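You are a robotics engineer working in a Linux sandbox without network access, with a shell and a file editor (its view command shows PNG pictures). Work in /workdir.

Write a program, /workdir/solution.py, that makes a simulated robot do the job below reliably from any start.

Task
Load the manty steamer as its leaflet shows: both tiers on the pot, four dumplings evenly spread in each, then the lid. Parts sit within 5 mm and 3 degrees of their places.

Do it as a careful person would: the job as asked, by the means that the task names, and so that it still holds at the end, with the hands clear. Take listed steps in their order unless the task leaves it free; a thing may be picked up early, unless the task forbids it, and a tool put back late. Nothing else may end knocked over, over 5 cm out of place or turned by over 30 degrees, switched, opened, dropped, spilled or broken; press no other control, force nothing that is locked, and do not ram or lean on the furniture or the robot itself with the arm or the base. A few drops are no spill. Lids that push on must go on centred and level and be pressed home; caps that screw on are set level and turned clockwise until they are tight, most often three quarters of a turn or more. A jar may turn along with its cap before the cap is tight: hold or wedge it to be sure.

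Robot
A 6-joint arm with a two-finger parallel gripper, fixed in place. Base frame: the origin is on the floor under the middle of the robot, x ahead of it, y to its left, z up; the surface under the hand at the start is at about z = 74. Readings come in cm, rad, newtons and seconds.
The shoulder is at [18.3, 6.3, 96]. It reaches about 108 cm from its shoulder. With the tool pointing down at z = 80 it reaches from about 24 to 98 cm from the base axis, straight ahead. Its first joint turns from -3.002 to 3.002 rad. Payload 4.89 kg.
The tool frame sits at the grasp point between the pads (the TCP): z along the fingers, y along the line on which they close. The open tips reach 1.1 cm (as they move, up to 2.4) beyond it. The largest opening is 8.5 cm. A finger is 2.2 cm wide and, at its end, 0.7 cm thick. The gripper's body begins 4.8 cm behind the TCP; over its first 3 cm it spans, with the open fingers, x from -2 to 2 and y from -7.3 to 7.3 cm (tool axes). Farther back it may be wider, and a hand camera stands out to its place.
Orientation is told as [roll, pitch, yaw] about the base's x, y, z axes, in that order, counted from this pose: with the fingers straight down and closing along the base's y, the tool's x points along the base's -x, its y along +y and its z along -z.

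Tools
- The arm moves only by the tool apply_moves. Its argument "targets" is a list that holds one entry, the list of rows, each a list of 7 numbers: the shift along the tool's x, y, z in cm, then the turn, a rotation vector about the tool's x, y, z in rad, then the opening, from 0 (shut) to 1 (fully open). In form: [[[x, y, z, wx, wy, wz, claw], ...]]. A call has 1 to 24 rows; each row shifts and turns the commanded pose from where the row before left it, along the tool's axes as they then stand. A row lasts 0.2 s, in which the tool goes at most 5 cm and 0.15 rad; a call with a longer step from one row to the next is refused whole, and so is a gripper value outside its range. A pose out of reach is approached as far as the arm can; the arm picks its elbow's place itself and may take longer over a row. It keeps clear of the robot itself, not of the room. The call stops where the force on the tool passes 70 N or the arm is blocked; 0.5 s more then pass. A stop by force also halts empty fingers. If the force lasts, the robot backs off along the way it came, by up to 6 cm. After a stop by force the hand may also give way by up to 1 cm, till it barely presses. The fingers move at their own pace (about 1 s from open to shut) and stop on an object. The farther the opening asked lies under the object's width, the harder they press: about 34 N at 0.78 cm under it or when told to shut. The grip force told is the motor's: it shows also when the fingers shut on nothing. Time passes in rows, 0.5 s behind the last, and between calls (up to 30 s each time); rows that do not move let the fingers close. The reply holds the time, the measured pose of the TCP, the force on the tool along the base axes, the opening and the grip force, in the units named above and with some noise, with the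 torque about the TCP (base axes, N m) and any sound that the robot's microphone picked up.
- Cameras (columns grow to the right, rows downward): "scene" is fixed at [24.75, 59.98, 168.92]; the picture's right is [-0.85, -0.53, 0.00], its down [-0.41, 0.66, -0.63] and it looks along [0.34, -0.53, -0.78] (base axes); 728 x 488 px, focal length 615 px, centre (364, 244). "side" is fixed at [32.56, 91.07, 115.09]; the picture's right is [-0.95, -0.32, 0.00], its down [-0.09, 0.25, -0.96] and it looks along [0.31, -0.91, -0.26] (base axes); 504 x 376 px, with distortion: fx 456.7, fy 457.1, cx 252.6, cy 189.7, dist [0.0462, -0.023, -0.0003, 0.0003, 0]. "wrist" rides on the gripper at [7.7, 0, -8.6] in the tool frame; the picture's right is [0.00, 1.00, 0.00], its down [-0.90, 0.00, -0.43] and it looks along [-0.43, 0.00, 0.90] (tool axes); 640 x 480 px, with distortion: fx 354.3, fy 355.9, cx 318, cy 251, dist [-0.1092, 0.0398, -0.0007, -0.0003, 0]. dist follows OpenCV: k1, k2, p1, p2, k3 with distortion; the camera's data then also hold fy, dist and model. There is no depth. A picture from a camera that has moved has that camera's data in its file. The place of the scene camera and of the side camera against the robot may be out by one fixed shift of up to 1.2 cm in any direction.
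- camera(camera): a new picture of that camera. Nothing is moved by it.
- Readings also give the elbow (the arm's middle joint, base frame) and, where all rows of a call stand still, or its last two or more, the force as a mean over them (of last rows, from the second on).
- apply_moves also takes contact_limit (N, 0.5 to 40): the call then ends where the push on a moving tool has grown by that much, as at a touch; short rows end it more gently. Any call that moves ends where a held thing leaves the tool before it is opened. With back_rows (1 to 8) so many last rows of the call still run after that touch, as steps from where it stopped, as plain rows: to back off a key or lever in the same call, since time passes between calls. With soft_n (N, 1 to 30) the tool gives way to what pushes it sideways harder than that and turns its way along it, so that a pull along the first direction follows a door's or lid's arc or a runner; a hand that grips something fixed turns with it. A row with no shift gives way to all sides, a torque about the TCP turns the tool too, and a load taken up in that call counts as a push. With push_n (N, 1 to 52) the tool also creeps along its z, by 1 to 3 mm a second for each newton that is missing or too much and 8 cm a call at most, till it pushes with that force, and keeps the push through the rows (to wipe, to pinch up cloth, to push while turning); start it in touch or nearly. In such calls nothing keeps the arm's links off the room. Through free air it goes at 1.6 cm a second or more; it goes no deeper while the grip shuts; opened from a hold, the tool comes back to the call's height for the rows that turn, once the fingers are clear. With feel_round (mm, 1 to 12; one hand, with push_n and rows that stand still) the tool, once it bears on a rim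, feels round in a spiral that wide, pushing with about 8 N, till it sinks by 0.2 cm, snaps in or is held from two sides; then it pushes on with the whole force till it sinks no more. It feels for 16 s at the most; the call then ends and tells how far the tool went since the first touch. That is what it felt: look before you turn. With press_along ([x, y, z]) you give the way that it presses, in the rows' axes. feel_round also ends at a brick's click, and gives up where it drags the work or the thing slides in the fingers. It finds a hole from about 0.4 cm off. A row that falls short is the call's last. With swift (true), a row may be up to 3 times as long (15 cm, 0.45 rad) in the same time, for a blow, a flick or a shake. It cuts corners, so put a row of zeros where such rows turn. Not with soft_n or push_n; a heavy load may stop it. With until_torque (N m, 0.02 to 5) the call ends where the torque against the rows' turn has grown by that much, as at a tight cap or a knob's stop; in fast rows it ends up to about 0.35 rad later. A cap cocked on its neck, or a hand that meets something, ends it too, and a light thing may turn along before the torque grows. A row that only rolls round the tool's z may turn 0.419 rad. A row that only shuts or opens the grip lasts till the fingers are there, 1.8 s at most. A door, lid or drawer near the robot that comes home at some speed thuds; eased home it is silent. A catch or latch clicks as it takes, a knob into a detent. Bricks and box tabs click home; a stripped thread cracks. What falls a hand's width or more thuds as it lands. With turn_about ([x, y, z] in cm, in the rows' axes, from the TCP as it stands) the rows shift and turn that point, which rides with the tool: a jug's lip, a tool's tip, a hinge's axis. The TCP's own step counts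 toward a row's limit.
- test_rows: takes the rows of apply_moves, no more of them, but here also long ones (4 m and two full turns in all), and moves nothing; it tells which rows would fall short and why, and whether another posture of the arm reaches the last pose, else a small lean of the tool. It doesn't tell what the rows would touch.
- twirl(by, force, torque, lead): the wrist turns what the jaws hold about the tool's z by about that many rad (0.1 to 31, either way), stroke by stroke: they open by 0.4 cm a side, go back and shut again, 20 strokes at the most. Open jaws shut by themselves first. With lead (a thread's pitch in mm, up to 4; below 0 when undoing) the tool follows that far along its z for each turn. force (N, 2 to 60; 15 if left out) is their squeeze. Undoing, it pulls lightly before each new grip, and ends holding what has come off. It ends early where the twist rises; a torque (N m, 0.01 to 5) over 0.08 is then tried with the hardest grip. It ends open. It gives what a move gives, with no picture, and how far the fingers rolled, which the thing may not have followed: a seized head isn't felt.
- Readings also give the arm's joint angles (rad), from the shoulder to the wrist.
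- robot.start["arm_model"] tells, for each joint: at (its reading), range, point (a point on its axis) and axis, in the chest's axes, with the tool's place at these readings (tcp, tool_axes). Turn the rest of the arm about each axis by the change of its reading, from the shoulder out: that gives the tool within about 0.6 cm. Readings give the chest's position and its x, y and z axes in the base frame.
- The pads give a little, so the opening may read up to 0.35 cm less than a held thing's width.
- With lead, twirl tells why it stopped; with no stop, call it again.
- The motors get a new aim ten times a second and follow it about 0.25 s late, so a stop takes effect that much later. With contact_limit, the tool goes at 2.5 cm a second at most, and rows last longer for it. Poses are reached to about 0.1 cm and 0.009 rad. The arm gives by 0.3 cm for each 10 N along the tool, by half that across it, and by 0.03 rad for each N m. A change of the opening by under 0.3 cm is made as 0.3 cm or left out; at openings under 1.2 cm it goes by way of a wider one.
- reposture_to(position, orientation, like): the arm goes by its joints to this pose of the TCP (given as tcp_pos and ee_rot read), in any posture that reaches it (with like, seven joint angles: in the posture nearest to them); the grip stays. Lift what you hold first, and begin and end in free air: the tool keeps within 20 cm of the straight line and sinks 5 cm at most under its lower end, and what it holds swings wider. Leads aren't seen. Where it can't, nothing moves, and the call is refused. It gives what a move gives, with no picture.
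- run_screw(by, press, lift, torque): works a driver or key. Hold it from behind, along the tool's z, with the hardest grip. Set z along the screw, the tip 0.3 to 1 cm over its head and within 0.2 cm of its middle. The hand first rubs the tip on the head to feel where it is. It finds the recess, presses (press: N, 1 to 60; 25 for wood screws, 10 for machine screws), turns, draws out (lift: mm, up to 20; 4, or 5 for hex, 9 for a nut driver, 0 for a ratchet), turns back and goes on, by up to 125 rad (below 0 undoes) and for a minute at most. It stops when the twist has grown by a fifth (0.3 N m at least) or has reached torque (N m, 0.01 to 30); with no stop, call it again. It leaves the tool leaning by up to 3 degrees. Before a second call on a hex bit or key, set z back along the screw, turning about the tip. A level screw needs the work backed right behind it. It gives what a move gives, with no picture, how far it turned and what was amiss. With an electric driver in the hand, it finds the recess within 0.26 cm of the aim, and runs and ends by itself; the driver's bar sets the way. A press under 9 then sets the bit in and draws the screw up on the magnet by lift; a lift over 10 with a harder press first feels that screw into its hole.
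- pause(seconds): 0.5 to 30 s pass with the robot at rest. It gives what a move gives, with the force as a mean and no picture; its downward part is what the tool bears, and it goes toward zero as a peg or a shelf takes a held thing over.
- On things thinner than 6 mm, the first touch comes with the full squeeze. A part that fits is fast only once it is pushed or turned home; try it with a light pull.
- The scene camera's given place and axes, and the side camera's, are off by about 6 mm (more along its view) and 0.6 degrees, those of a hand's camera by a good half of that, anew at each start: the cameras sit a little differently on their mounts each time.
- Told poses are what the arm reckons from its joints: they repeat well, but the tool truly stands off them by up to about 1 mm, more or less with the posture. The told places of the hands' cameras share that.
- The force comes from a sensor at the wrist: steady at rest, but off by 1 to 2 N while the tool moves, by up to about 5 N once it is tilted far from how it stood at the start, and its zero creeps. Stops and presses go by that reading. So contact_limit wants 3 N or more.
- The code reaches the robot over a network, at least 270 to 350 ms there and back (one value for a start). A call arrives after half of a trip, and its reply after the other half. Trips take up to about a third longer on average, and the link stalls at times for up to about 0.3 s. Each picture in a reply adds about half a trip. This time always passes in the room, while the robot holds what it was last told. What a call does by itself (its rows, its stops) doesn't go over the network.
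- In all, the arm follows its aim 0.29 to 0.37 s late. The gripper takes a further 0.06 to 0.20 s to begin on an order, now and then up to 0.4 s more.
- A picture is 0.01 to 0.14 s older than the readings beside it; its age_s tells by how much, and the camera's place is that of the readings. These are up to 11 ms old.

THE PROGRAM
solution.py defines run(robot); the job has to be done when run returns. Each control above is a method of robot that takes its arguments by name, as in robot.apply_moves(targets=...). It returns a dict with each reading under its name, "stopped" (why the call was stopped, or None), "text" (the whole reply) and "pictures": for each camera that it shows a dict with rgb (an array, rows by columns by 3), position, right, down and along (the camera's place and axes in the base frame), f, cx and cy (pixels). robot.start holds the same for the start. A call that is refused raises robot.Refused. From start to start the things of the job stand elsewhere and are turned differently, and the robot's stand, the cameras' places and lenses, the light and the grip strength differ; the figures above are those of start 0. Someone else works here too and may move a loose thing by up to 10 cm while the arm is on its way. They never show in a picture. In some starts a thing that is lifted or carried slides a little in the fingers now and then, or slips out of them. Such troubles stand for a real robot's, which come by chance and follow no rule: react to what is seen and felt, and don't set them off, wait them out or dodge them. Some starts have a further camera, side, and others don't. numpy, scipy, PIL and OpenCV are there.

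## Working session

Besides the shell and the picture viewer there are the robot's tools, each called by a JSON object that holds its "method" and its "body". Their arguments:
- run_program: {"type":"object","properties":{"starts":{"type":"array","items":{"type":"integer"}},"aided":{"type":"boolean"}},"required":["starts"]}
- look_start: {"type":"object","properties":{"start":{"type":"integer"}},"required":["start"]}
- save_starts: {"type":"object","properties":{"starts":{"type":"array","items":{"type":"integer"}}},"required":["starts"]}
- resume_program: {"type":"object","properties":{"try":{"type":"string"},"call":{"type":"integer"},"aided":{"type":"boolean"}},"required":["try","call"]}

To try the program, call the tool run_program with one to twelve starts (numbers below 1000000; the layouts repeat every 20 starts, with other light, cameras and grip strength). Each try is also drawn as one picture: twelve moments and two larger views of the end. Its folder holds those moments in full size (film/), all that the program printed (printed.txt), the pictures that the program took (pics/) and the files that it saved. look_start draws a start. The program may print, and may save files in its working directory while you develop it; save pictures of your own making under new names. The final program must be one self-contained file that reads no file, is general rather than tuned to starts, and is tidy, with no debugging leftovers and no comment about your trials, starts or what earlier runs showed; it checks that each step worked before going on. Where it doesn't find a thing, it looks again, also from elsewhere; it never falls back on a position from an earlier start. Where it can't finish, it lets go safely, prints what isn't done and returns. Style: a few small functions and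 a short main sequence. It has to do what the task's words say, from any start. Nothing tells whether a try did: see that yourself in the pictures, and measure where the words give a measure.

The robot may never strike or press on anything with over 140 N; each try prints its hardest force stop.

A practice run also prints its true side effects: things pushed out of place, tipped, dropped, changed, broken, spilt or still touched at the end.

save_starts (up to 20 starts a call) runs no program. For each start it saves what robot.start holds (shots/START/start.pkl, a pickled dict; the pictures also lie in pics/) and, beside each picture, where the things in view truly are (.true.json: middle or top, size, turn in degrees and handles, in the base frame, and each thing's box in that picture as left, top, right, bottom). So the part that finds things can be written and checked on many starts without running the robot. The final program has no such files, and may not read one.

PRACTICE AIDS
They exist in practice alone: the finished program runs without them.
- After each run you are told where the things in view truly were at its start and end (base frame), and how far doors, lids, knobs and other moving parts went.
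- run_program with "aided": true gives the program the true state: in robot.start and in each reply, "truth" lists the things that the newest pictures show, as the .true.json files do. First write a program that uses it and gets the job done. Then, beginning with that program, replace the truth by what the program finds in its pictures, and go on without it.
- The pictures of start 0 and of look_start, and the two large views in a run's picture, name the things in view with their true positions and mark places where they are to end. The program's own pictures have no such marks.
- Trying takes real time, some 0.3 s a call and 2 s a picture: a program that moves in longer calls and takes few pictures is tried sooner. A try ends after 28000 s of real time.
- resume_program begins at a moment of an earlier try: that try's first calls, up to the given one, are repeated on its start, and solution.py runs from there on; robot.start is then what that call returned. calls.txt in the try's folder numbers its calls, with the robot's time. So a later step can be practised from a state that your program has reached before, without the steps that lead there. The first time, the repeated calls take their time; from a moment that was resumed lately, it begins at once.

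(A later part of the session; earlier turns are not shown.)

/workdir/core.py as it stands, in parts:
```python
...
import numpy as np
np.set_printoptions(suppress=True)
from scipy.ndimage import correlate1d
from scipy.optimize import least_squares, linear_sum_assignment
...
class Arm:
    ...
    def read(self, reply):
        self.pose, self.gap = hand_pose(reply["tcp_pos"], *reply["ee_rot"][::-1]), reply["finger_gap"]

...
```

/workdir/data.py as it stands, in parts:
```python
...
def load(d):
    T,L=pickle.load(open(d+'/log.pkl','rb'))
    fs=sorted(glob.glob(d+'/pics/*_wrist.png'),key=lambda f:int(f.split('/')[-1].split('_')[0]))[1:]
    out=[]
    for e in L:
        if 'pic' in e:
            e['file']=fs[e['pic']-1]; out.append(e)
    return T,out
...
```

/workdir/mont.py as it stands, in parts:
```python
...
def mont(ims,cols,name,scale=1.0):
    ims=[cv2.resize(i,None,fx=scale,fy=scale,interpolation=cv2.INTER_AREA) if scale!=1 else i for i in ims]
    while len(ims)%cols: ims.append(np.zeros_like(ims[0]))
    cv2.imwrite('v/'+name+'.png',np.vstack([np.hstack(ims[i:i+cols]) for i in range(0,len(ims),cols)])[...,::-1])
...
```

{"method": "run_program", "body": {"starts": [21,22,23,24,25,26,27,28]}}

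```text
start 21: the program ran to its end; ended at 564 s after 285 calls; force stops 0; side effects: none; picture: runs/012_start21/film.png
truly, at the start (base frame, cm): steamer pot middle [55.5, -24.8, 78.2], turned -87.0 degrees; steamer tier middle [35.8, 7.6, 76.8], turned -92.0 degrees; frozen dumpling middle [38.9, -34.4, 76.9], turned -133.0 degrees; frozen dumpling middle [39.9, -43.8, 76.9], turned 96.0 degrees; frozen dumpling middle [39.6, -52.2, 76.9], turned -176.0 degrees; frozen dumpling middle [40.6, -65.3, 76.2], turned -143.0 degrees; steamer tier middle [56.8, 9.4, 76.8], turned -93.0 degrees; frozen dumpling middle [29.5, -35.2, 76.9], turned 14.0 degrees; frozen dumpling middle [31.5, -43.1, 76.9], turned 139.0 degrees; frozen dumpling middle [31.8, -52.2, 76.9], turned 12.0 degrees; frozen dumpling middle [26.0, -62.8, 76.2], turned 29.0 degrees; steamer lid middle [57.8, -51.1, 76.9], turned 159.0 degrees; dumpling board middle [35.7, -48.5, 74.6], turned -90.0 degrees
truly, at the end (base frame, cm): steamer pot middle [55.5, -24.8, 78.2], turned -87.0 degrees; steamer tier middle [55.3, -25.0, 88.9], turned -88.0 degrees; frozen dumpling middle [58.9, -28.2, 83.6], turned -114.0 degrees; frozen dumpling middle [52.2, -28.5, 83.6], turned 16.0 degrees; frozen dumpling middle [58.7, -21.5, 83.6], turned -86.0 degrees; frozen dumpling middle [51.7, -22.0, 88.2], turned -98.0 degrees; steamer tier middle [55.5, -24.9, 84.3], turned -88.0 degrees; frozen dumpling middle [52.1, -28.5, 88.2], turned -46.0 degrees; frozen dumpling middle [58.4, -21.7, 88.2], turned -102.0 degrees; frozen dumpling middle [52.0, -21.9, 83.6], turned 52.0 degrees; frozen dumpling middle [58.7, -28.3, 88.2], turned 157.0 degrees; steamer lid middle [55.2,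 -25.2, 93.6], turned -165.0 degrees; bun box leaflet middle [86.4, -36.0, 88.3], turned -90.0 degrees
truly, parts that move: light switch rocker turns from -7 (shut) to 7 (open) degrees: 7 at the start, 7 to 7 on the way, 7 at the end; pink bun box left inner wall turns from 90 (shut) to 0 (open) degrees: 0 at the start, 0 to 0 on the way, 0 at the end; pink bun box left outer wall turns from 90 (shut) to 0 (open) degrees: 0 at the start, 0 to 0 on the way, 0 at the end; pink bun box right front ear turns from 90 (shut) to 0 (open) degrees: -0 at the start, -0 to -0 on the way, -0 at the end; pink bun box right outer wall turns from 90 (shut) to 0 (open) degrees: 0 at the start, 0 to 0 on the way, 0 at the end; pink bun box right wall top turns from 90 (shut) to 0 (open) degrees: 0 at the start, 0 to 0 on the way, 0 at the end
rim 0.52 [0.09 0.07]
cover [ 0.09  0.   -0.21  0.01 -0.13]
fill 0.14/2 0.15/1 0.05/3 0.08/1
fill 0.13/2 0.14/1 0.05/3 0.08/1
rim 0.38 [0.03 0.05]
cover [ 0.31 -0.15 -0.04  0.   -0.08]
Trying again: it has slipped out of the fingers.
fill 0.20/2 0.07/1 0.13/3 0.06/1
fill 0.19/2 0.06/1 0.11/3 0.06/1
cover [ 2.43 -0.04 -0.12  0.19 87.16]
fill 0.20/2 0.06/1 0.12/3 0.07/1
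cover [ 2.26 -0.04 -0.07  0.22 87.22]

start 22: the program ran to its end; ended at 579 s after 290 calls; force stops 0; side effects: none; picture: runs/012_start22/film.png
truly, at the start (base frame, cm): steamer pot middle [70.4, -19.1, 78.2], turned 8.0 degrees; steamer tier middle [51.2, 8.0, 76.8], turned -87.0 degrees; frozen dumpling middle [56.0, -35.4, 76.9], turned -72.0 degrees; frozen dumpling middle [57.1, -44.8, 76.9], turned 44.0 degrees; frozen dumpling middle [54.6, -52.2, 76.9], turned -176.0 degrees; frozen dumpling middle [56.0, -62.5, 76.9], turned 39.0 degrees; steamer tier middle [75.9, 2.6, 76.8], turned -178.0 degrees; frozen dumpling middle [46.8, -37.4, 76.9], turned -82.0 degrees; frozen dumpling middle [46.8, -44.8, 76.9], turned -35.0 degrees; frozen dumpling middle [46.8, -52.2, 76.9], turned 12.0 degrees; frozen dumpling middle [41.0, -64.3, 75.7], turned -76.0 degrees; steamer lid middle [74.5, -44.2, 76.9], turned 160.0 degrees; checked towel middle [56.9, 32.2, 76.0], its own corners [[53.9, 39.1, 74.1], [66.3, 34.1, 74.1], [68.5, 24.7, 74.1], [46.6, 30.2, 74.2]], 22% lying open
truly, at the end (base frame, cm): steamer pot middle [70.4, -19.1, 78.2], turned 8.0 degrees; steamer tier middle [70.7, -19.1, 88.9], turned -172.0 degrees; frozen dumpling middle [73.5, -15.4, 83.6], turned -151.0 degrees; frozen dumpling middle [74.3, -21.9, 83.6], turned 64.0 degrees; frozen dumpling middle [66.9, -16.2, 83.6], turned -166.0 degrees; frozen dumpling middle [67.1, -16.2, 88.2], turned 68.0 degrees; steamer tier middle [70.5, -19.1, 84.3], turned -172.0 degrees; frozen dumpling middle [67.7, -22.8, 83.6], turned 28.0 degrees; frozen dumpling middle [73.6, -15.4, 88.2], turned 75.0 degrees; frozen dumpling middle [74.5, -21.9, 88.2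], turned 35.0 degrees; frozen dumpling middle [68.0, -22.7, 88.2], turned 69.0 degrees; steamer lid middle [70.7, -19.0, 93.6], turned -163.0 degrees
truly, parts that move: light switch rocker turns from -7 (shut) to 7 (open) degrees: 7 at the start, 7 to 7 on the way, 7 at the end; pink bun box right front ear turns from 90 (shut) to 0 (open) degrees: -0 at the start, -0 to -0 on the way, -0 at the end; pink bun box right outer wall turns from 90 (shut) to 0 (open) degrees: 0 at the start, 0 to 0 on the way, 0 at the end; pink bun box left front ear turns from 90 (shut) to 0 (open) degrees: -0 at the start, -0 to -0 on the way, -0 at the end
rim 0.5 [-0.   -0.03]
cover [ 0.11  0.02  0.    0.02 -0.04]
fill 0.14/1 0.06/1 0.21/3 0.11/1
fill 0.14/1 0.05/1 0.22/3 0.11/1
rim 0.47 [ 0.   -0.03]
cover [ 0.09  0.17  0.04  0.03 -0.06]
fill 0.16/1 0.18/1 0.14/3 0.17/1
fill 0.15/1 0.18/1 0.13/3 0.17/1
cover [ 0.33 -0.05  0.06  0.14 -7.4 ]

start 23: the program ran to its end; ended at 600 s after 286 calls; force stops 0; side effects: none; picture: runs/012_start23/film.png
truly, at the start (base frame, cm): steamer pot middle [69.6, -15.8, 78.2], turned -89.0 degrees; steamer tier middle [51.8, 11.3, 76.8], turned -95.0 degrees; frozen dumpling middle [54.6, -32.4, 76.9], turned 90.0 degrees; frozen dumpling middle [54.6, -39.8, 76.9], turned 137.0 degrees; frozen dumpling middle [54.6, -47.2, 76.9], turned -176.0 degrees; frozen dumpling middle [60.4, -59.2, 75.7], turned -74.0 degrees; steamer tier middle [75.2, 13.3, 76.8], turned -95.0 degrees; frozen dumpling middle [41.4, -32.2, 76.3], turned 102.0 degrees; frozen dumpling middle [46.8, -39.8, 76.9], turned -35.0 degrees; frozen dumpling middle [46.8, -47.2, 76.9], turned 12.0 degrees; frozen dumpling middle [44.1, -58.1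, 76.9], turned -35.0 degrees; steamer lid middle [74.3, -43.7, 76.9], turned -97.0 degrees; dumpling board middle [50.7, -43.5, 74.6], turned -90.0 degrees
truly, at the end (base frame, cm): steamer pot middle [75.2, 13.5, 78.2], turned -99.0 degrees; steamer tier middle [75.2, 13.5, 88.9], turned -104.0 degrees; frozen dumpling middle [72.8, 17.5, 83.6], turned 79.0 degrees; frozen dumpling middle [79.2, 15.9, 83.6], turned -143.0 degrees; frozen dumpling middle [71.1, 11.3, 83.6], turned -96.0 degrees; frozen dumpling middle [79.3, 15.9, 88.2], turned 16.0 degrees; steamer tier middle [75.1, 13.5, 84.3], turned -104.0 degrees; frozen dumpling middle [77.6, 9.5, 88.2], turned 45.0 degrees; frozen dumpling middle [77.5, 9.5, 83.6], turned -35.0 degrees; frozen dumpling middle [72.9, 17.5, 88.2], turned 12.0 degrees; frozen dumpling middle [71.1, 11.2, 88.2], turned 12.0 degrees; steamer lid middle [75.1, 13.5, 93.6], turned -60.0 degrees; steamer leaflet middle [98.0, 20.6, 88.3], turned -82.0 degrees; light switch rocker middle [108.5, 35.0, 114.3], turned to 7.0 degrees (shut -7.0, open 7.0)
truly, parts that move: light switch rocker turns from -7 (shut) to 7 (open) degrees: 7 at the start, 7 to 7 on the way, 7 at the end; pink bun box right front ear turns from 90 (shut) to 0 (open) degrees: -0 at the start, -0 to -0 on the way, -0 at the end
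rim 0.51 [ 0.08 -0.08]
rim 0.09 [ 0.03 -0.02]
Trying again: it has slipped out of the fingers.
rim 0.54 [ 0.29 -0.12]
cover [ 0.11 -0.03 -0.01  0.01 -0.25]
fill 0.09/2 0.04/1 0.07/1 0.10/1
fill 0.11/1 0.05/1 0.06/1 0.12/2
rim 0.49 [ 0.03 -0.  ]
cover [ 0.24  0.08 -0.05 -0.01 -0.02]
Trying again: it has slipped out of the fingers.
fill 0.08/2 0.11/1 0.04/1 0.13/2
fill 0.07/1 0.10/1 0.03/1 0.15/2
cover [  1.3   -0.04   0.05   0.17 -75.26]

start 24: the program ran to its end; ended at 540 s after 260 calls; force stops 0; side effects: none; picture: runs/012_start24/film.png
truly, at the start (base frame, cm): steamer pot middle [53.6, -29.0, 78.2], turned -84.0 degrees; steamer tier middle [42.0, -2.5, 76.8], turned -90.0 degrees; frozen dumpling middle [44.6, -47.4, 76.9], turned 90.0 degrees; frozen dumpling middle [44.6, -54.8, 76.9], turned 137.0 degrees; frozen dumpling middle [45.0, -64.0, 76.9], turned -75.0 degrees; frozen dumpling middle [47.7, -72.6, 76.9], turned 50.0 degrees; steamer tier middle [65.8, -1.7, 76.8], turned -8.0 degrees; frozen dumpling middle [32.0, -42.5, 76.2], turned 1.0 degrees; frozen dumpling middle [33.0, -52.3, 76.9], turned 90.0 degrees; frozen dumpling middle [36.8, -62.2, 76.9], turned 12.0 degrees; frozen dumpling middle [35.6, -71.7, 76.9], turned -132.0 degrees; steamer lid middle [65.4, -56.5, 76.9], turned -23.0 degrees; dumpling board middle [40.7, -58.5, 74.6], turned -90.0 degrees
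truly, at the end (base frame, cm): steamer pot middle [53.6, -29.0, 78.2], turned -84.0 degrees; steamer tier middle [53.8, -29.0, 84.3], turned -84.0 degrees; frozen dumpling middle [57.4, -32.0, 83.6], turned 110.0 degrees; frozen dumpling middle [50.9, -32.6, 83.6], turned -103.0 degrees; frozen dumpling middle [56.9, -25.5, 88.2], turned 35.0 degrees; frozen dumpling middle [57.6, -32.0, 88.2], turned 78.0 degrees; steamer tier middle [53.9, -29.0, 88.9], turned -84.0 degrees; frozen dumpling middle [50.4, -26.2, 88.2], turned 8.0 degrees; frozen dumpling middle [56.8, -25.4, 83.6], turned 31.0 degrees; frozen dumpling middle [50.2, -26.0, 83.6], turned 52.0 degrees; frozen dumpling middle [51.2, -32.6, 88.2], turned 179.0 degrees; steamer lid middle [54.0, -29.1, 93.6], turned -16.0 degrees
truly, parts that move: pink bun box right front ear turns from 90 (shut) to 0 (open) degrees: -0 at the start, -0 to -0 on the way, -0 at the end
rim 0.51 [-0.05  0.  ]
cover [ 0.34  0.17 -0.07 -0.01  0.07]
Trying again: it has slipped out of the fingers.
fill 0.09/2 0.05/2 0.08/2 0.11/2
fill 0.09/2 0.04/2 0.07/2 0.12/0
rim 0.5 [0.03 0.08]
cover [ 0.4   0.17 -0.05 -0.01 -0.03]
Trying again: the dumpling is no longer where it was.
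fill 0.09/2 0.21/2 0.09/2 0.04/2
fill 0.09/2 0.19/2 0.09/2 0.04/0
cover [ 1.36  0.09  0.    0.12 83.96]

start 25: the program ran to its end; ended at 587 s after 284 calls; force stops 0; side effects: none; picture: runs/012_start25/film.png
truly, at the start (base frame, cm): steamer pot middle [68.2, -14.5, 78.2], turned -90.0 degrees; steamer tier middle [56.7, 11.7, 76.8], turned -87.0 degrees; frozen dumpling middle [54.9, -31.4, 76.9], turned 154.0 degrees; frozen dumpling middle [59.2, -39.8, 76.9], turned 139.0 degrees; frozen dumpling middle [59.4, -47.2, 76.9], turned -174.0 degrees; frozen dumpling middle [58.0, -60.5, 76.2], turned 105.0 degrees; steamer tier middle [79.6, 13.8, 76.8], turned -90.0 degrees; frozen dumpling middle [47.8, -31.9, 76.9], turned 167.0 degrees; frozen dumpling middle [48.5, -41.2, 76.9], turned -149.0 degrees; frozen dumpling middle [50.7, -50.1, 76.9], turned -163.0 degrees; frozen dumpling middle [48.2, -60.1, 76.3], turned 21.0 degrees; steamer lid middle [78.9, -46.4, 76.9], turned -70.0 degrees
truly, at the end (base frame, cm): steamer pot middle [68.2, -14.5, 78.2], turned -90.0 degrees; steamer tier middle [68.3, -14.4, 84.3], turned -91.0 degrees; frozen dumpling middle [65.2, -11.2, 83.6], turned 134.0 degrees; frozen dumpling middle [64.8, -17.7, 83.6], turned -130.0 degrees; frozen dumpling middle [71.5, -17.9, 83.6], turned -164.0 degrees; frozen dumpling middle [58.0, -60.3, 76.3], turned 109.0 degrees; steamer tier middle [68.3, -14.2, 88.9], turned -91.0 degrees; frozen dumpling middle [71.5, -11.3, 83.6], turned -103.0 degrees; frozen dumpling middle [71.7, -11.2, 88.2], turned -55.0 degrees; frozen dumpling middle [65.1, -11.0, 88.2], turned -133.0 degrees; frozen dumpling middle [48.2, -60.1, 76.3], turned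 18.0 degrees; steamer lid middle [78.9, -46.4, 76.9], turned -70.0 degrees; kefir jar lid middle [67.0, -73.2, 74.7], turned 90.0 degrees; kefir jar lid middle [75.2, -73.2, 74.7], turned 90.0 degrees; kefir jar lid middle [67.0, -81.0, 74.7], turned 90.0 degrees; dumpling board middle [55.4, -43.6, 74.6], turned -88.0 degrees
truly, parts that move: pink bun box left front ear turns from 90 (shut) to 0 (open) degrees: -0 at the start, -0 to -0 on the way, -0 at the end; pink bun box right front ear turns from 90 (shut) to 0 (open) degrees: -0 at the start, -0 to -0 on the way, -0 at the end; light switch rocker turns from -7 (shut) to 7 (open) degrees: 7 at the start, 7 to 7 on the way, 7 at the end; pink bun box left inner wall turns from 90 (shut) to 0 (open) degrees: 0 at the start, 0 to 0 on the way, 0 at the end; pink bun box left wall top turns from 90 (shut) to 0 (open) degrees: 0 at the start, 0 to 0 on the way, 0 at the end
rim 0.52 [ 0.06 -0.  ]
cover [0.15 0.01 0.02 0.04 0.04]
fill 0.18/1 0.15/1 0.14/1 0.20/2
fill 0.14/1 0.17/1 0.17/1 0.19/3
rim 0.49 [ 0.04 -0.01]
cover [ 0.25  0.11  0.1  -0.01  0.1 ]
Trying again: the dumpling is no longer where it was.
Trying again: the hand does not get to the dumpling.
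Trying again: the hand does not get to the dumpling.
Trying again: the hand does not get to the dumpling.
Trying again: the hand does not get to the dumpling.
Trying again: the hand does not get to the dumpling.
Trying again: the fingers were stopped on the way to the dumpling.
Trying again: the hand does not get to the dumpling.
Trying again: the hand does not get to the dumpling.
Trying again: the fingers were stopped on the way to the dumpling.
Trying again: the fingers were stopped on the way to the dumpling.
Trying again: the fingers were stopped on the way to the dumpling.
Trying again: the hand does not get to the dumpling.
Trying again: the hand does not get to the dumpling.
Not done: fill the second tier, put on the lid

start 26: the program ran to its end; ended at 452 s after 231 calls; force stops 0; side effects: none; picture: runs/012_start26/film.png
truly, at the start (base frame, cm): steamer pot middle [47.7, -19.0, 78.2], turned -89.0 degrees; steamer tier middle [36.8, 7.5, 76.8], turned -88.0 degrees; frozen dumpling middle [39.6, -37.4, 76.9], turned 90.0 degrees; frozen dumpling middle [42.3, -44.5, 76.9], turned 165.0 degrees; frozen dumpling middle [39.6, -52.2, 76.9], turned -176.0 degrees; frozen dumpling middle [35.8, -62.4, 76.9], turned 25.0 degrees; steamer tier middle [60.0, 9.7, 76.8], turned -88.0 degrees; frozen dumpling middle [32.2, -34.1, 76.9], turned 84.0 degrees; frozen dumpling middle [31.1, -43.4, 76.9], turned 131.0 degrees; frozen dumpling middle [28.5, -52.8, 76.9], turned 87.0 degrees; frozen dumpling middle [25.7, -61.7, 76.2], turned 8.0 degrees; steamer lid middle [61.7, -50.1, 76.9], turned -113.0 degrees; dumpling board middle [35.7, -48.5, 74.6], turned -90.0 degrees
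truly, at the end (base frame, cm): steamer pot middle [47.7, -19.0, 78.2], turned -89.0 degrees; steamer tier middle [47.5, -19.0, 84.3], turned -89.0 degrees; frozen dumpling middle [50.9, -22.1, 83.6], turned 110.0 degrees; frozen dumpling middle [44.4, -22.3, 83.6], turned -85.0 degrees; frozen dumpling middle [50.9, -22.2, 88.2], turned -146.0 degrees; frozen dumpling middle [50.6, -15.6, 88.2], turned -25.0 degrees; steamer tier middle [47.5, -18.9, 88.9], turned -89.0 degrees; frozen dumpling middle [50.7, -15.6, 83.6], turned 13.0 degrees; frozen dumpling middle [44.2, -15.8, 83.6], turned 160.0 degrees; frozen dumpling middle [44.2, -22.3, 88.2], turned 36.0 degrees; frozen dumpling middle [44.2, -15.7, 88.2], turned -33.0 degrees; steamer lid middle [47.4, -19.0, 93.6], turned -82.0 degrees
truly, parts that move: pink bun box right front ear turns from 90 (shut) to 0 (open) degrees: -0 at the start, -0 to -0 on the way, -0 at the end; pink bun box right inner wall turns from 90 (shut) to 0 (open) degrees: 0 at the start, 0 to 0 on the way, 0 at the end; light switch rocker turns from -7 (shut) to 7 (open) degrees: 7 at the start, 7 to 7 on the way, 7 at the end; pink bun box left inner wall turns from 90 (shut) to 0 (open) degrees: 0 at the start, 0 to 0 on the way, 0 at the end; pink bun box left outer wall turns from 90 (shut) to 0 (open) degrees: 0 at the start, 0 to 0 on the way, 0 at the end
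rim 0.46 [-0.03 -0.05]
cover [ 0.09 -0.18 -0.03  0.02 -0.18]
fill 0.11/2 0.13/2 0.08/3 0.06/1
fill 0.11/2 0.11/3 0.08/3 0.05/2
rim 0.48 [ 0.09 -0.04]
cover [ 0.17  0.01 -0.   -0.02 -0.  ]
fill 0.07/2 0.13/1 0.14/3 0.07/2
fill 0.07/2 0.13/1 0.14/3 0.07/2
cover [ 1.94 -0.03 -0.03  0.2  88.64]

start 27: the program ran to its end; ended at 871 s after 516 calls; force stops 0; side effects: none; picture: runs/012_start27/film.png
truly, at the start (base frame, cm): steamer pot middle [69.0, -18.1, 78.2], turned -18.0 degrees; steamer tier middle [52.4, 8.6, 76.8], turned -89.0 degrees; frozen dumpling middle [57.7, -38.0, 76.9], turned 159.0 degrees; frozen dumpling middle [59.3, -45.2, 76.3], turned -87.0 degrees; frozen dumpling middle [53.3, -52.1, 76.9], turned -178.0 degrees; frozen dumpling middle [54.7, -62.7, 76.9], turned 80.0 degrees; steamer tier middle [73.0, 7.5, 76.8], turned -90.0 degrees; frozen dumpling middle [45.0, -34.0, 76.9], turned 19.0 degrees; frozen dumpling middle [44.2, -42.2, 76.9], turned -73.0 degrees; frozen dumpling middle [45.5, -51.9, 76.9], turned 10.0 degrees; frozen dumpling middle [46.4, -64.7, 76.3], turned -96.0 degrees; steamer lid middle [73.5, -51.7, 76.9], turned -4.0 degrees; checked towel middle [56.9, 32.2, 76.0], its own corners [[53.9, 39.1, 74.1], [66.3, 34.2, 74.1], [68.5, 24.7, 74.1], [46.6, 30.2, 74.2]], 22% lying open; steamer leaflet middle [94.5, 8.2, 88.3], turned -87.0 degrees
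truly, at the end (base frame, cm): steamer pot middle [69.0, -18.1, 78.2], turned -18.0 degrees; steamer tier middle [69.1, -18.1, 88.9], turned -18.0 degrees; frozen dumpling middle [73.4, -16.0, 83.6], turned -123.0 degrees; frozen dumpling middle [67.0, -13.9, 88.2], turned -145.0 degrees; frozen dumpling middle [71.2, -22.1, 88.2], turned 103.0 degrees; frozen dumpling middle [73.2, -15.9, 88.2], turned 150.0 degrees; steamer tier middle [69.1, -18.1, 84.3], turned -18.0 degrees; frozen dumpling middle [71.3, -22.3, 83.6], turned 10.0 degrees; frozen dumpling middle [67.1, -14.0, 83.6], turned -75.0 degrees; frozen dumpling middle [65.1, -20.2, 83.6], turned 110.0 degrees; frozen dumpling middle [64.9, -20.1, 88.2], turned 77.0 degrees; steamer lid middle [73.5, -51.7, 76.9], turned -4.0 degrees; bun box leaflet middle [101.4, -36.0, 88.3], turned -90.0 degrees; dumpling board middle [49.8, -48.5, 74.6], turned -91.0 degrees
rim 0.51 [ 0.06 -0.03]
cover [ 0.22  0.09 -0.05  0.01  0.03]
Trying again: it has slipped out of the fingers.
fill 0.12/0 0.07/2 0.08/1 0.09/2
fill 0.12/0 0.06/2 0.08/0 0.08/1
rim 0.48 [ 0.02 -0.01]
cover [ 0.47 -0.06  0.04 -0.02  0.02]
Trying again: the fingers were stopped on the way to the dumpling.
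Trying again: the hand does not get to the dumpling.
Trying again: the hand does not get to the dumpling.
Trying again: the hand does not get to the dumpling.
Trying again: the hand does not get to the dumpling.
Trying again: it has slipped out of the fingers.
fill 0.04/0 0.03/2 0.06/0 0.02/1
fill 0.05/0 0.03/2 0.06/0 0.02/1
Trying again: the hand does not get to the lid.
fill 0.05/0 0.03/2 0.07/0 0.03/2
Trying again: the hand does not get to the lid.
fill 0.05/0 0.03/2 0.06/0 0.03/1
Trying again: the hand does not get to the lid.
fill 0.04/0 0.03/2 0.07/0 0.03/1
Trying again: the hand does not get to the lid.
fill 0.04/0 0.02/2 0.09/2 0.03/1
Trying again: the hand does not get to the lid.
fill 0.06/0 0.03/2 0.07/0 0.02/2
Trying again: the hand does not get to the lid.
fill 0.06/0 0.03/2 0.06/0 0.02/2
Trying again: the hand does not get to the lid.
fill 0.05/0 0.02/2 0.06/0 0.03/1
Trying again: the hand does not get to the lid.
fill 0.05/0 0.03/2 0.06/0 0.03/1
Trying again: the hand does not get to the lid.
fill 0.06/0 0.03/2 0.07/0 0.03/1
Trying again: the hand does not get to the lid.
Not done: put on the lid

start 28: the program ran to its end; ended at 290 s after 171 calls; force stops 0; side effects: none; picture: runs/012_start28/film.png
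truly, at the start (base frame, cm): steamer pot middle [62.1, -15.0, 78.2], turned -173.0 degrees; steamer tier middle [51.6, 10.2, 76.8], turned -87.0 degrees; frozen dumpling middle [55.0, -30.8, 76.9], turned -107.0 degrees; frozen dumpling middle [57.7, -39.5, 76.9], turned 23.0 degrees; frozen dumpling middle [53.6, -46.8, 76.9], turned 179.0 degrees; frozen dumpling middle [57.0, -54.0, 76.9], turned -164.0 degrees; steamer tier middle [75.7, 6.8, 76.8], turned -179.0 degrees; frozen dumpling middle [41.4, -28.3, 76.3], turned 43.0 degrees; frozen dumpling middle [46.4, -38.8, 76.9], turned -40.0 degrees; frozen dumpling middle [45.8, -46.1, 76.9], turned 7.0 degrees; frozen dumpling middle [45.4, -56.2, 76.9], turned -160.0 degrees; steamer lid middle [75.1, -38.9, 76.9], turned -70.0 degrees; dumpling board middle [50.0, -42.8, 74.6], turned -95.0 degrees
truly, at the end (base frame, cm): steamer pot middle [62.1, -15.0, 78.2], turned -173.0 degrees; steamer tier middle [51.6, 10.2, 76.8], turned -87.0 degrees; frozen dumpling middle [55.0, -30.8, 76.9], turned -107.0 degrees; frozen dumpling middle [57.7, -39.5, 76.9], turned 23.0 degrees; frozen dumpling middle [53.6, -46.8, 76.9], turned 179.0 degrees; frozen dumpling middle [57.0, -54.0, 76.9], turned -164.0 degrees; steamer tier middle [62.1, -14.9, 84.3], turned -173.0 degrees; frozen dumpling middle [41.4, -28.3, 76.3], turned 43.0 degrees; frozen dumpling middle [46.4, -38.8, 76.9], turned -40.0 degrees; frozen dumpling middle [45.8, -46.1, 76.9], turned 7.0 degrees; frozen dumpling middle [45.4, -56.2, 76.9], turned -160.0 degrees; steamer lid middle [75.1, -38.9, 76.9], turned -70.0 degrees; dumpling board middle [50.0, -42.8, 74.6], turned -95.0 degrees
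truly, parts that move: light switch rocker turns from -7 (shut) to 7 (open) degrees: 7 at the start, 7 to 7 on the way, 7 at the end; pink bun box left outer wall turns from 90 (shut) to 0 (open) degrees: 0 at the start, 0 to 0 on the way, 0 at the end
rim 0.52 [-0.01 -0.03]
cover [ 0.09 -0.04  0.02  0.02  0.02]
Trying again: the dumpling is no longer where it was.
Trying again: the dumpling is no longer where it was.
Trying again: the dumpling is no longer where it was.
Trying again: the dumpling is no longer where it was.
Trying again: the dumpling is no longer where it was.
Trying again: the dumpling is no longer where it was.
Trying again: the dumpling is no longer where it was.
Trying again: the dumpling is no longer where it was.
Trying again: the dumpling is no longer where it was.
Trying again: the dumpling is no longer where it was.
Trying again: the dumpling is no longer where it was.
Trying again: the dumpling is no longer where it was.
Trying again: the dumpling is no longer where it was.
Trying again: the dumpling is no longer where it was.
Trying again: the dumpling is no longer where it was.
Trying again: the dumpling is no longer where it was.
Not done: fill the first tier, seat the second tier, fill the second tier, put on the lid
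```

View /workdir/runs/012_start23/film.png

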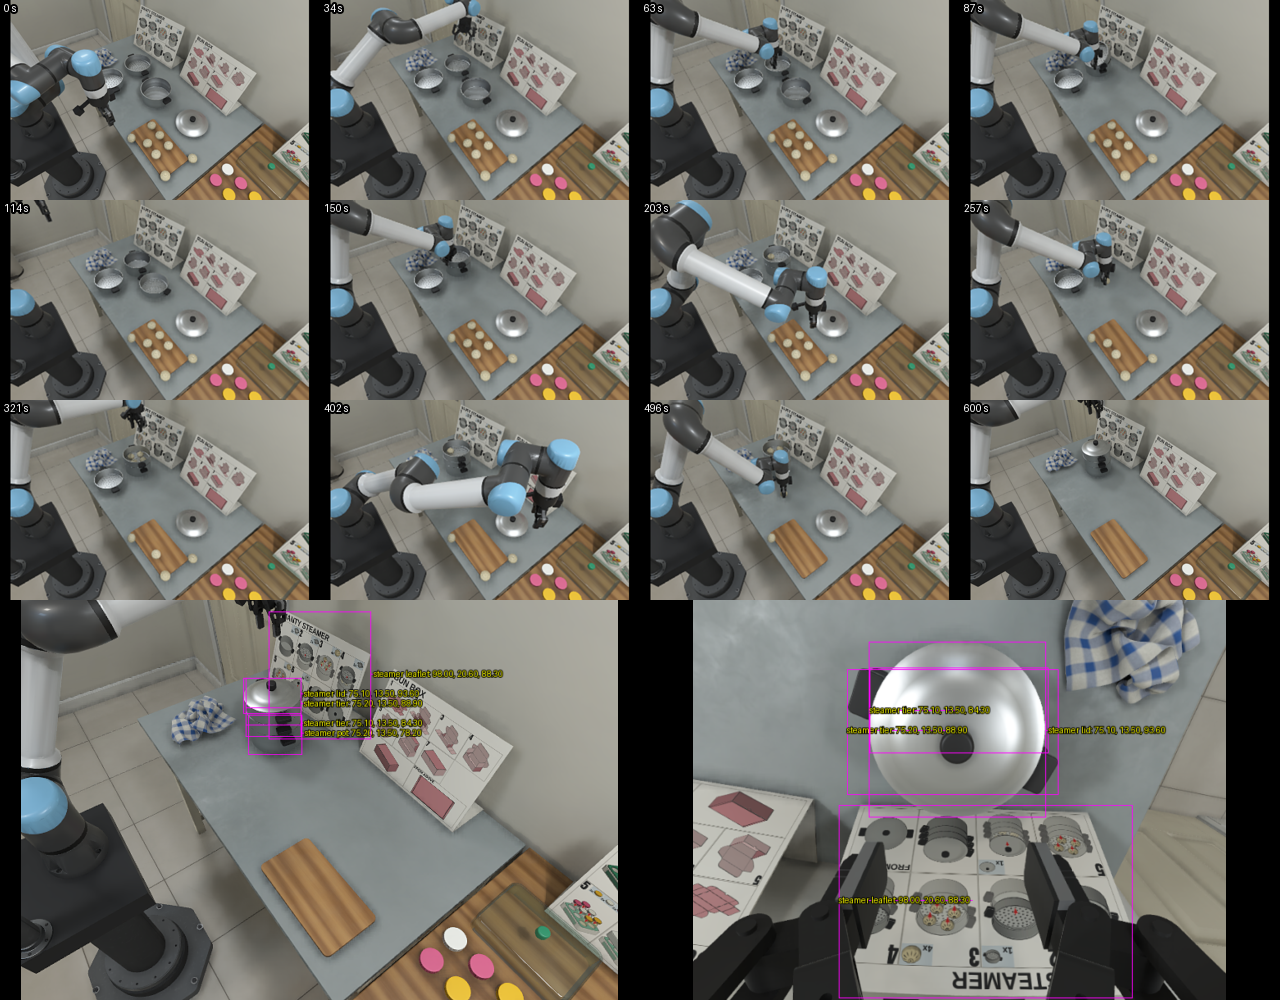

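```bash
cd /workdir; cat mont.py; cat data.py; sed -n 1,200p runs/012_start23/calls.txt | sed -n 28,100p | tr '\n' ';' ; ls runs/012_start23/pics | grep png | tr '\n' ' '
```

```text
import sys,cv2,numpy as np
from data import *
def mont(ims,cols,name,scale=1.0):
    ims=[cv2.resize(i,None,fx=scale,fy=scale,interpolation=cv2.INTER_AREA) if scale!=1 else i for i in ims]
    while len(ims)%cols: ims.append(np.zeros_like(ims[0]))
    cv2.imwrite('v/'+name+'.png',np.vstack([np.hstack(ims[i:i+cols]) for i in range(0,len(ims),cols)])[...,::-1])
if __name__=='__main__':
    T,E=load(sys.argv[1]); ims=[]
    for i in map(int,sys.argv[2].split(',')):
        im=pic(E[i])['rgb']; cv2.putText(im,f"{i} {E[i]['tag']}",(5,20),0,0.6,(255,0,0),2); ims.append(im)
    mont(ims,3,'m',float(sys.argv[3]) if len(sys.argv)>3 else 1)
import pickle,glob,cv2,numpy as np
from scipy.spatial.transform import Rotation as Rot
R0 = np.diag([-1.0, 1.0, -1.0])
def load(d):
    T,L=pickle.load(open(d+'/log.pkl','rb'))
    fs=sorted(glob.glob(d+'/pics/*_wrist.png'),key=lambda f:int(f.split('/')[-1].split('_')[0]))[1:]
    out=[]
    for e in L:
        if 'pic' in e:
            e['file']=fs[e['pic']-1]; out.append(e)
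    return T,out
def pic(e):
    c=dict(e['cam']); c['rgb']=cv2.imread(e['file'])[...,::-1].copy(); return c
RUNS=sorted(glob.glob('runs/008_*')+glob.glob('runs/009_*'),key=lambda d:int(d.split('start')[1]))
28 58.9 s test_rows;29 62.9 s apply_moves;30 63.3 s camera;31 67.1 s apply_moves;32 68.9 s apply_moves;33 69.3 s test_rows;34 73.3 s apply_moves;35 73.6 s camera;36 75.8 s apply_moves;37 77.3 s apply_moves;38 78.9 s apply_moves;39 79.2 s test_rows;40 81.6 s apply_moves;41 82.0 s camera;42 82.5 s test_rows;43 86.7 s apply_moves;44 88.9 s apply_moves;45 91.7 s apply_moves;46 92.1 s camera;47 94.2 s apply_moves;48 94.5 s camera;49 99.9 s apply_moves;50 100.2 s camera;51 103.6 s apply_moves;52 104.0 s camera;53 107.2 s apply_moves;54 107.5 s camera;55 110.9 s apply_moves;56 111.2 s camera;57 114.5 s apply_moves;58 114.8 s camera;59 123.1 s apply_moves;60 123.5 s camera;61 126.8 s apply_moves;62 127.1 s camera;63 127.8 s test_rows;64 131.2 s apply_moves;65 131.6 s camera;66 135.3 s apply_moves;67 137.2 s apply_moves;68 137.6 s test_rows;69 141.5 s apply_moves;70 141.9 s camera;71 143.9 s apply_moves;72 145.8 s apply_moves;73 148.1 s apply_moves;74 149.7 s apply_moves;75 151.3 s apply_moves;76 155.5 s apply_moves;77 155.8 s camera;78 158.1 s apply_moves;79 158.5 s camera;80 163.6 s apply_moves;81 163.9 s camera;82 165.1 s test_rows;83 168.1 s apply_moves;84 168.4 s camera;85 172.2 s apply_moves;86 174.7 s apply_moves;87 175.1 s test_rows;88 178.8 s apply_moves;89 182.3 s apply_moves;90 182.7 s camera;91 185.5 s apply_moves;92 187.7 s apply_moves;93 190.1 s apply_moves;94 191.7 s apply_moves;95 193.3 s apply_moves;96 197.4 s apply_moves;97 197.7 s camera;98 203.3 s apply_moves;99 203.6 s camera;100 205.1 s test_rows;000_scene.png 000_side.png 000_wrist.png 002_wrist.png 005_wrist.png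 007_wrist.png 010_wrist.png 012_wrist.png 015_wrist.png 019_wrist.png 022_wrist.png 024_wrist.png 026_wrist.png 029_wrist.png 032_wrist.png 034_wrist.png 038_wrist.png 044_wrist.png 052_wrist.png 059_wrist.png 061_wrist.png 064_wrist.png 066_wrist.png 069_wrist.png 071_wrist.png 074_wrist.png 077_wrist.png 079_wrist.png 083_wrist.png 089_wrist.png 097_wrist.png 100_wrist.png 102_wrist.png 106_wrist.png 113_wrist.png 121_wrist.png 124_wrist.png 127_wrist.png 134_wrist.png 142_wrist.png 145_wrist.png 148_wrist.png 155_wrist.png 163_wrist.png 165_wrist.png 167_wrist.png 171_wrist.png 178_wrist.png 185_wrist.png 188_wrist.png 190_wrist.png 193_wrist.png 199_wrist.png 206_wrist.png 208_wrist.png 211_wrist.png 214_wrist.png 221_wrist.png 228_wrist.png 231_wrist.png 234_wrist.png 241_wrist.png 248_wrist.png 251_wrist.png 255_wrist.png 262_wrist.png 265_wrist.png 267_wrist.png 269_wrist.png 271_wrist.png 274_wrist.png 281_wrist.png 288_wrist.png 290_wrist.png 294_wrist.png 300_wrist.png 308_wrist.png 310_wrist.png 312_wrist.png 315_wrist.png 322_wrist.png 329_wrist.png 
```

```bash
cd /workdir && cat > pm.py <<'EOF'
import sys,cv2,numpy as np,json
from mont import mont
def rd(d,i):
    c=json.load(open(f'{d}/pics/{i:03d}_wrist.json')); c['rgb']=cv2.imread(f'{d}/pics/{i:03d}_wrist.png')[...,::-1].copy(); return c
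if __name__=='__main__':
    ims=[]
    for i in map(int,sys.argv[2].split(',')):
        im=rd(sys.argv[1],i)['rgb']; cv2.putText(im,str(i),(5,20),0,0.7,(255,0,0),2); ims.append(im)
    mont(ims,int(sys.argv[4]) if len(sys.argv)>4 else 3,'m',float(sys.argv[3]) if len(sys.argv)>3 else 1)
EOF
python3 pm.py runs/012_start23 29,32,34,38,44,52 0.8
```

```text
(no output)
```

View /workdir/v/m.png

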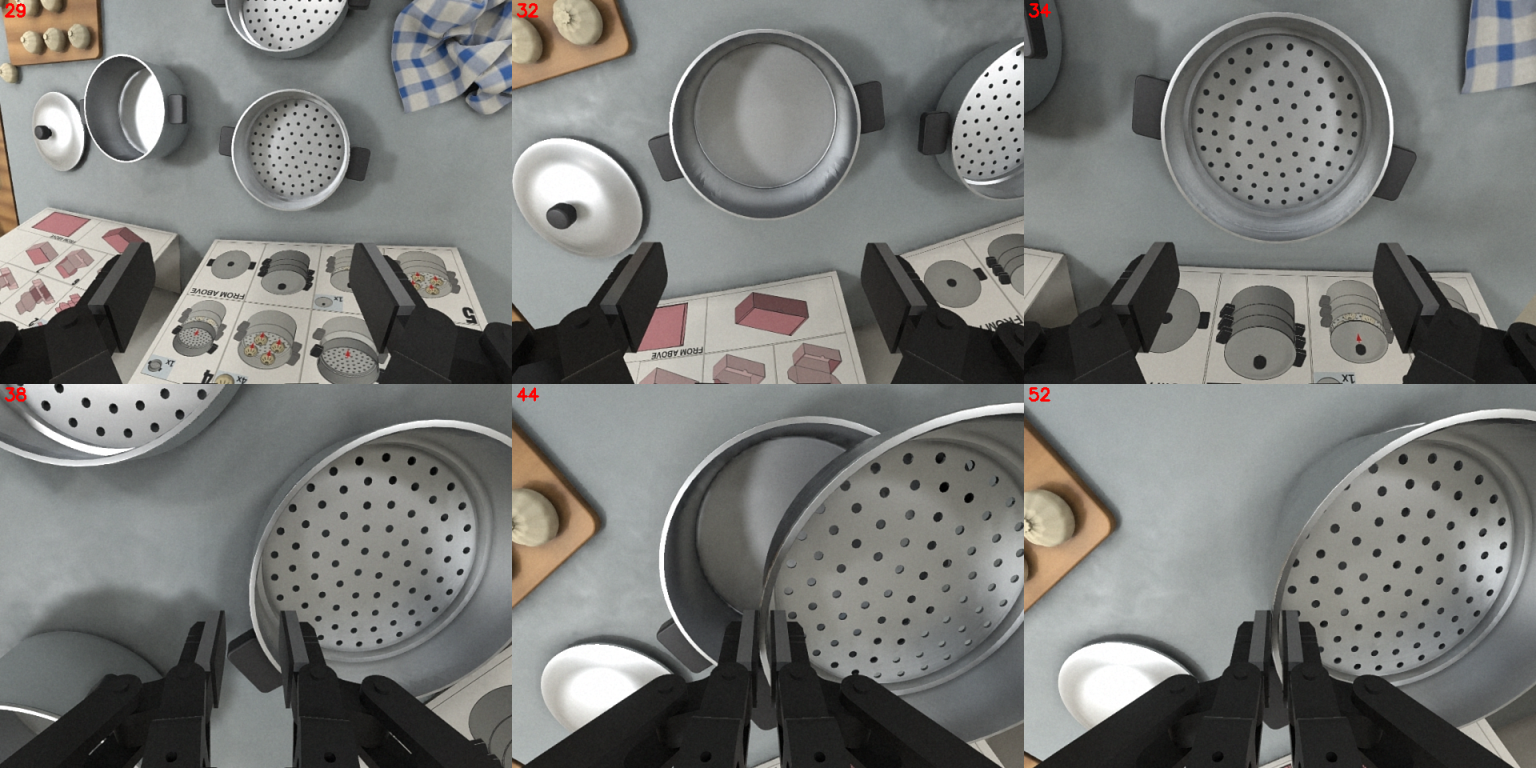

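```bash
cd /workdir && cat > devtail.py <<'EOF'


# ================= development harness (not part of the final program)
import pickle as _pickle, os as _os, json as _json, glob as _glob, sys as _sys, traceback as _tb
np.set_printoptions(precision=2, suppress=True, linewidth=200)
_LINES = []
def dbg(*a):
    _LINES.append("   # " + " ".join(f"{x:.2f}" if isinstance(x, float) else str(x) for x in a))
_print = print
def print(*a):
    dbg(*a); _print(f"[{len(_Log.log)}]", *a)
def _where():
    f, names = _sys._getframe(2), []
    while f and f.f_code.co_name not in ("persist", "run"):
        if not f.f_code.co_name.startswith("<") and f.f_code.co_name != "send": names.append(f.f_code.co_name)
        f = f.f_back
    return ">".join(names[::-1])
class _Log:
    log = []
    def __init__(self, robot, replay=None):
        self.robot, self.Refused, self.start, self.old, self.files = robot, robot.Refused, robot.start, [], []
        if replay:
            self.start, old = _pickle.load(open(replay[0] + "/log.pkl", "rb"))
            self.old = old[:replay[1]]
    def __getattr__(self, name):
        def call(**kw):
            n = len(self.log)
            if n < len(self.old):
                assert self.old[n][0] == name, (n, name, self.old[n][0])
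                reply = dict(self.old[n][2])
                if name == "camera":
                    reply["pictures"] = {k: dict(p, rgb=cv2.imdecode(p["png"], 1)) for k, p in reply["pictures"].items()}
            else:
                reply = getattr(self.robot, name)(**kw)
            keep = dict(reply)
            keep["pictures"] = {k: {**{a: b for a, b in p.items() if a != "rgb"}, "png": cv2.imencode(".png", np.asarray(p["rgb"]))[1]} for k, p in (reply.get("pictures") or {}).items()}
            self.log.append((name, kw, keep))
            line = f"{n + 1} {_where()}"
            if name == "apply_moves" or name == "pause":
                line += f" n={len(kw.get('targets', [[]])[0])} t={reply.get('t')} p={reply['tcp_pos']} r={np.degrees(reply['ee_rot']).round(1)} gap={reply['finger_gap']} F={reply['contact_force']} M={reply['wrist_torque']}"
                if reply["stopped"]: line += " STOP: " + reply["stopped"]
                if "reach" in reply["text"]: line += " TEXT: " + reply["text"][:300].replace("\n", " ")
            elif name == "test_rows" and "every row is in reach" not in reply["text"]:
                line += " " + reply["text"][:200].replace("\n", " ")
            _LINES.append(line)
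            return reply
        return call
_run = run
def run(robot):
    log = _Log(robot, REPLAY)
    try:
        _run(log)
    except Exception:
        _print(_tb.format_exc())
    finally:
        start = dict(log.start); start["pictures"] = {"wrist": start["pictures"]["wrist"]}
        _pickle.dump((start, log.log), open("log.pkl", "wb"))
        open("log.txt", "w").write("\n".join(_LINES) + "\n")
EOF
cat > mk.py <<'EOF'
"""python3 mk.py [run_dir call] [extra.py]  -> solution.py = core + harness"""
import sys,os
a=sys.argv[1:]; extra=''
if a and a[-1].endswith('.py'): extra=open(a.pop()).read()
rep=(os.path.abspath(a[0]),int(a[1])) if a else None
open('solution.py','w').write(open('core.py').read()+f"\nREPLAY = {rep!r}\n"+extra+open('devtail.py').read())
import py_compile; py_compile.compile('solution.py',doraise=True)
EOF
python3 - <<'EOF'
s=open('/workdir/core.py').read()
for k in ('rim','cover','size_up','fill'): s=s.replace(f'print("{k}"',f'dbg("{k}"')
s=s.replace("np.set_printoptions(suppress=True)\n","")
open('/workdir/core.py','w').write(s)
EOF
python3 mk.py; df -h /workdir | tail -1; du -sh runs; ls runs/012_start28/pics | grep png | sed 's/_wrist.png//' | tr '\n' ' '; python3 pm.py runs/012_start28 $(ls runs/012_start28/pics | grep png | sed 's/_wrist.png//' | tail -6 | tr '\n' ',' | sed 's/,$//') 0.8
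```

```text
/dev/vda        252G  2.6G   79G   4% /
975M	runs
000_scene.png 000_side.png 000 002 005 007 010 012 015 019 022 024 026 029 032 034 038 044 053 056 058 062 066 069 072 076 079 082 086 089 092 096 098 102 105 108 111 115 117 120 124 126 130 133 135 139 142 145 148 151 154 157 160 163 166 169 172 175 178 181 184 187 189 193 196 198 202 
```

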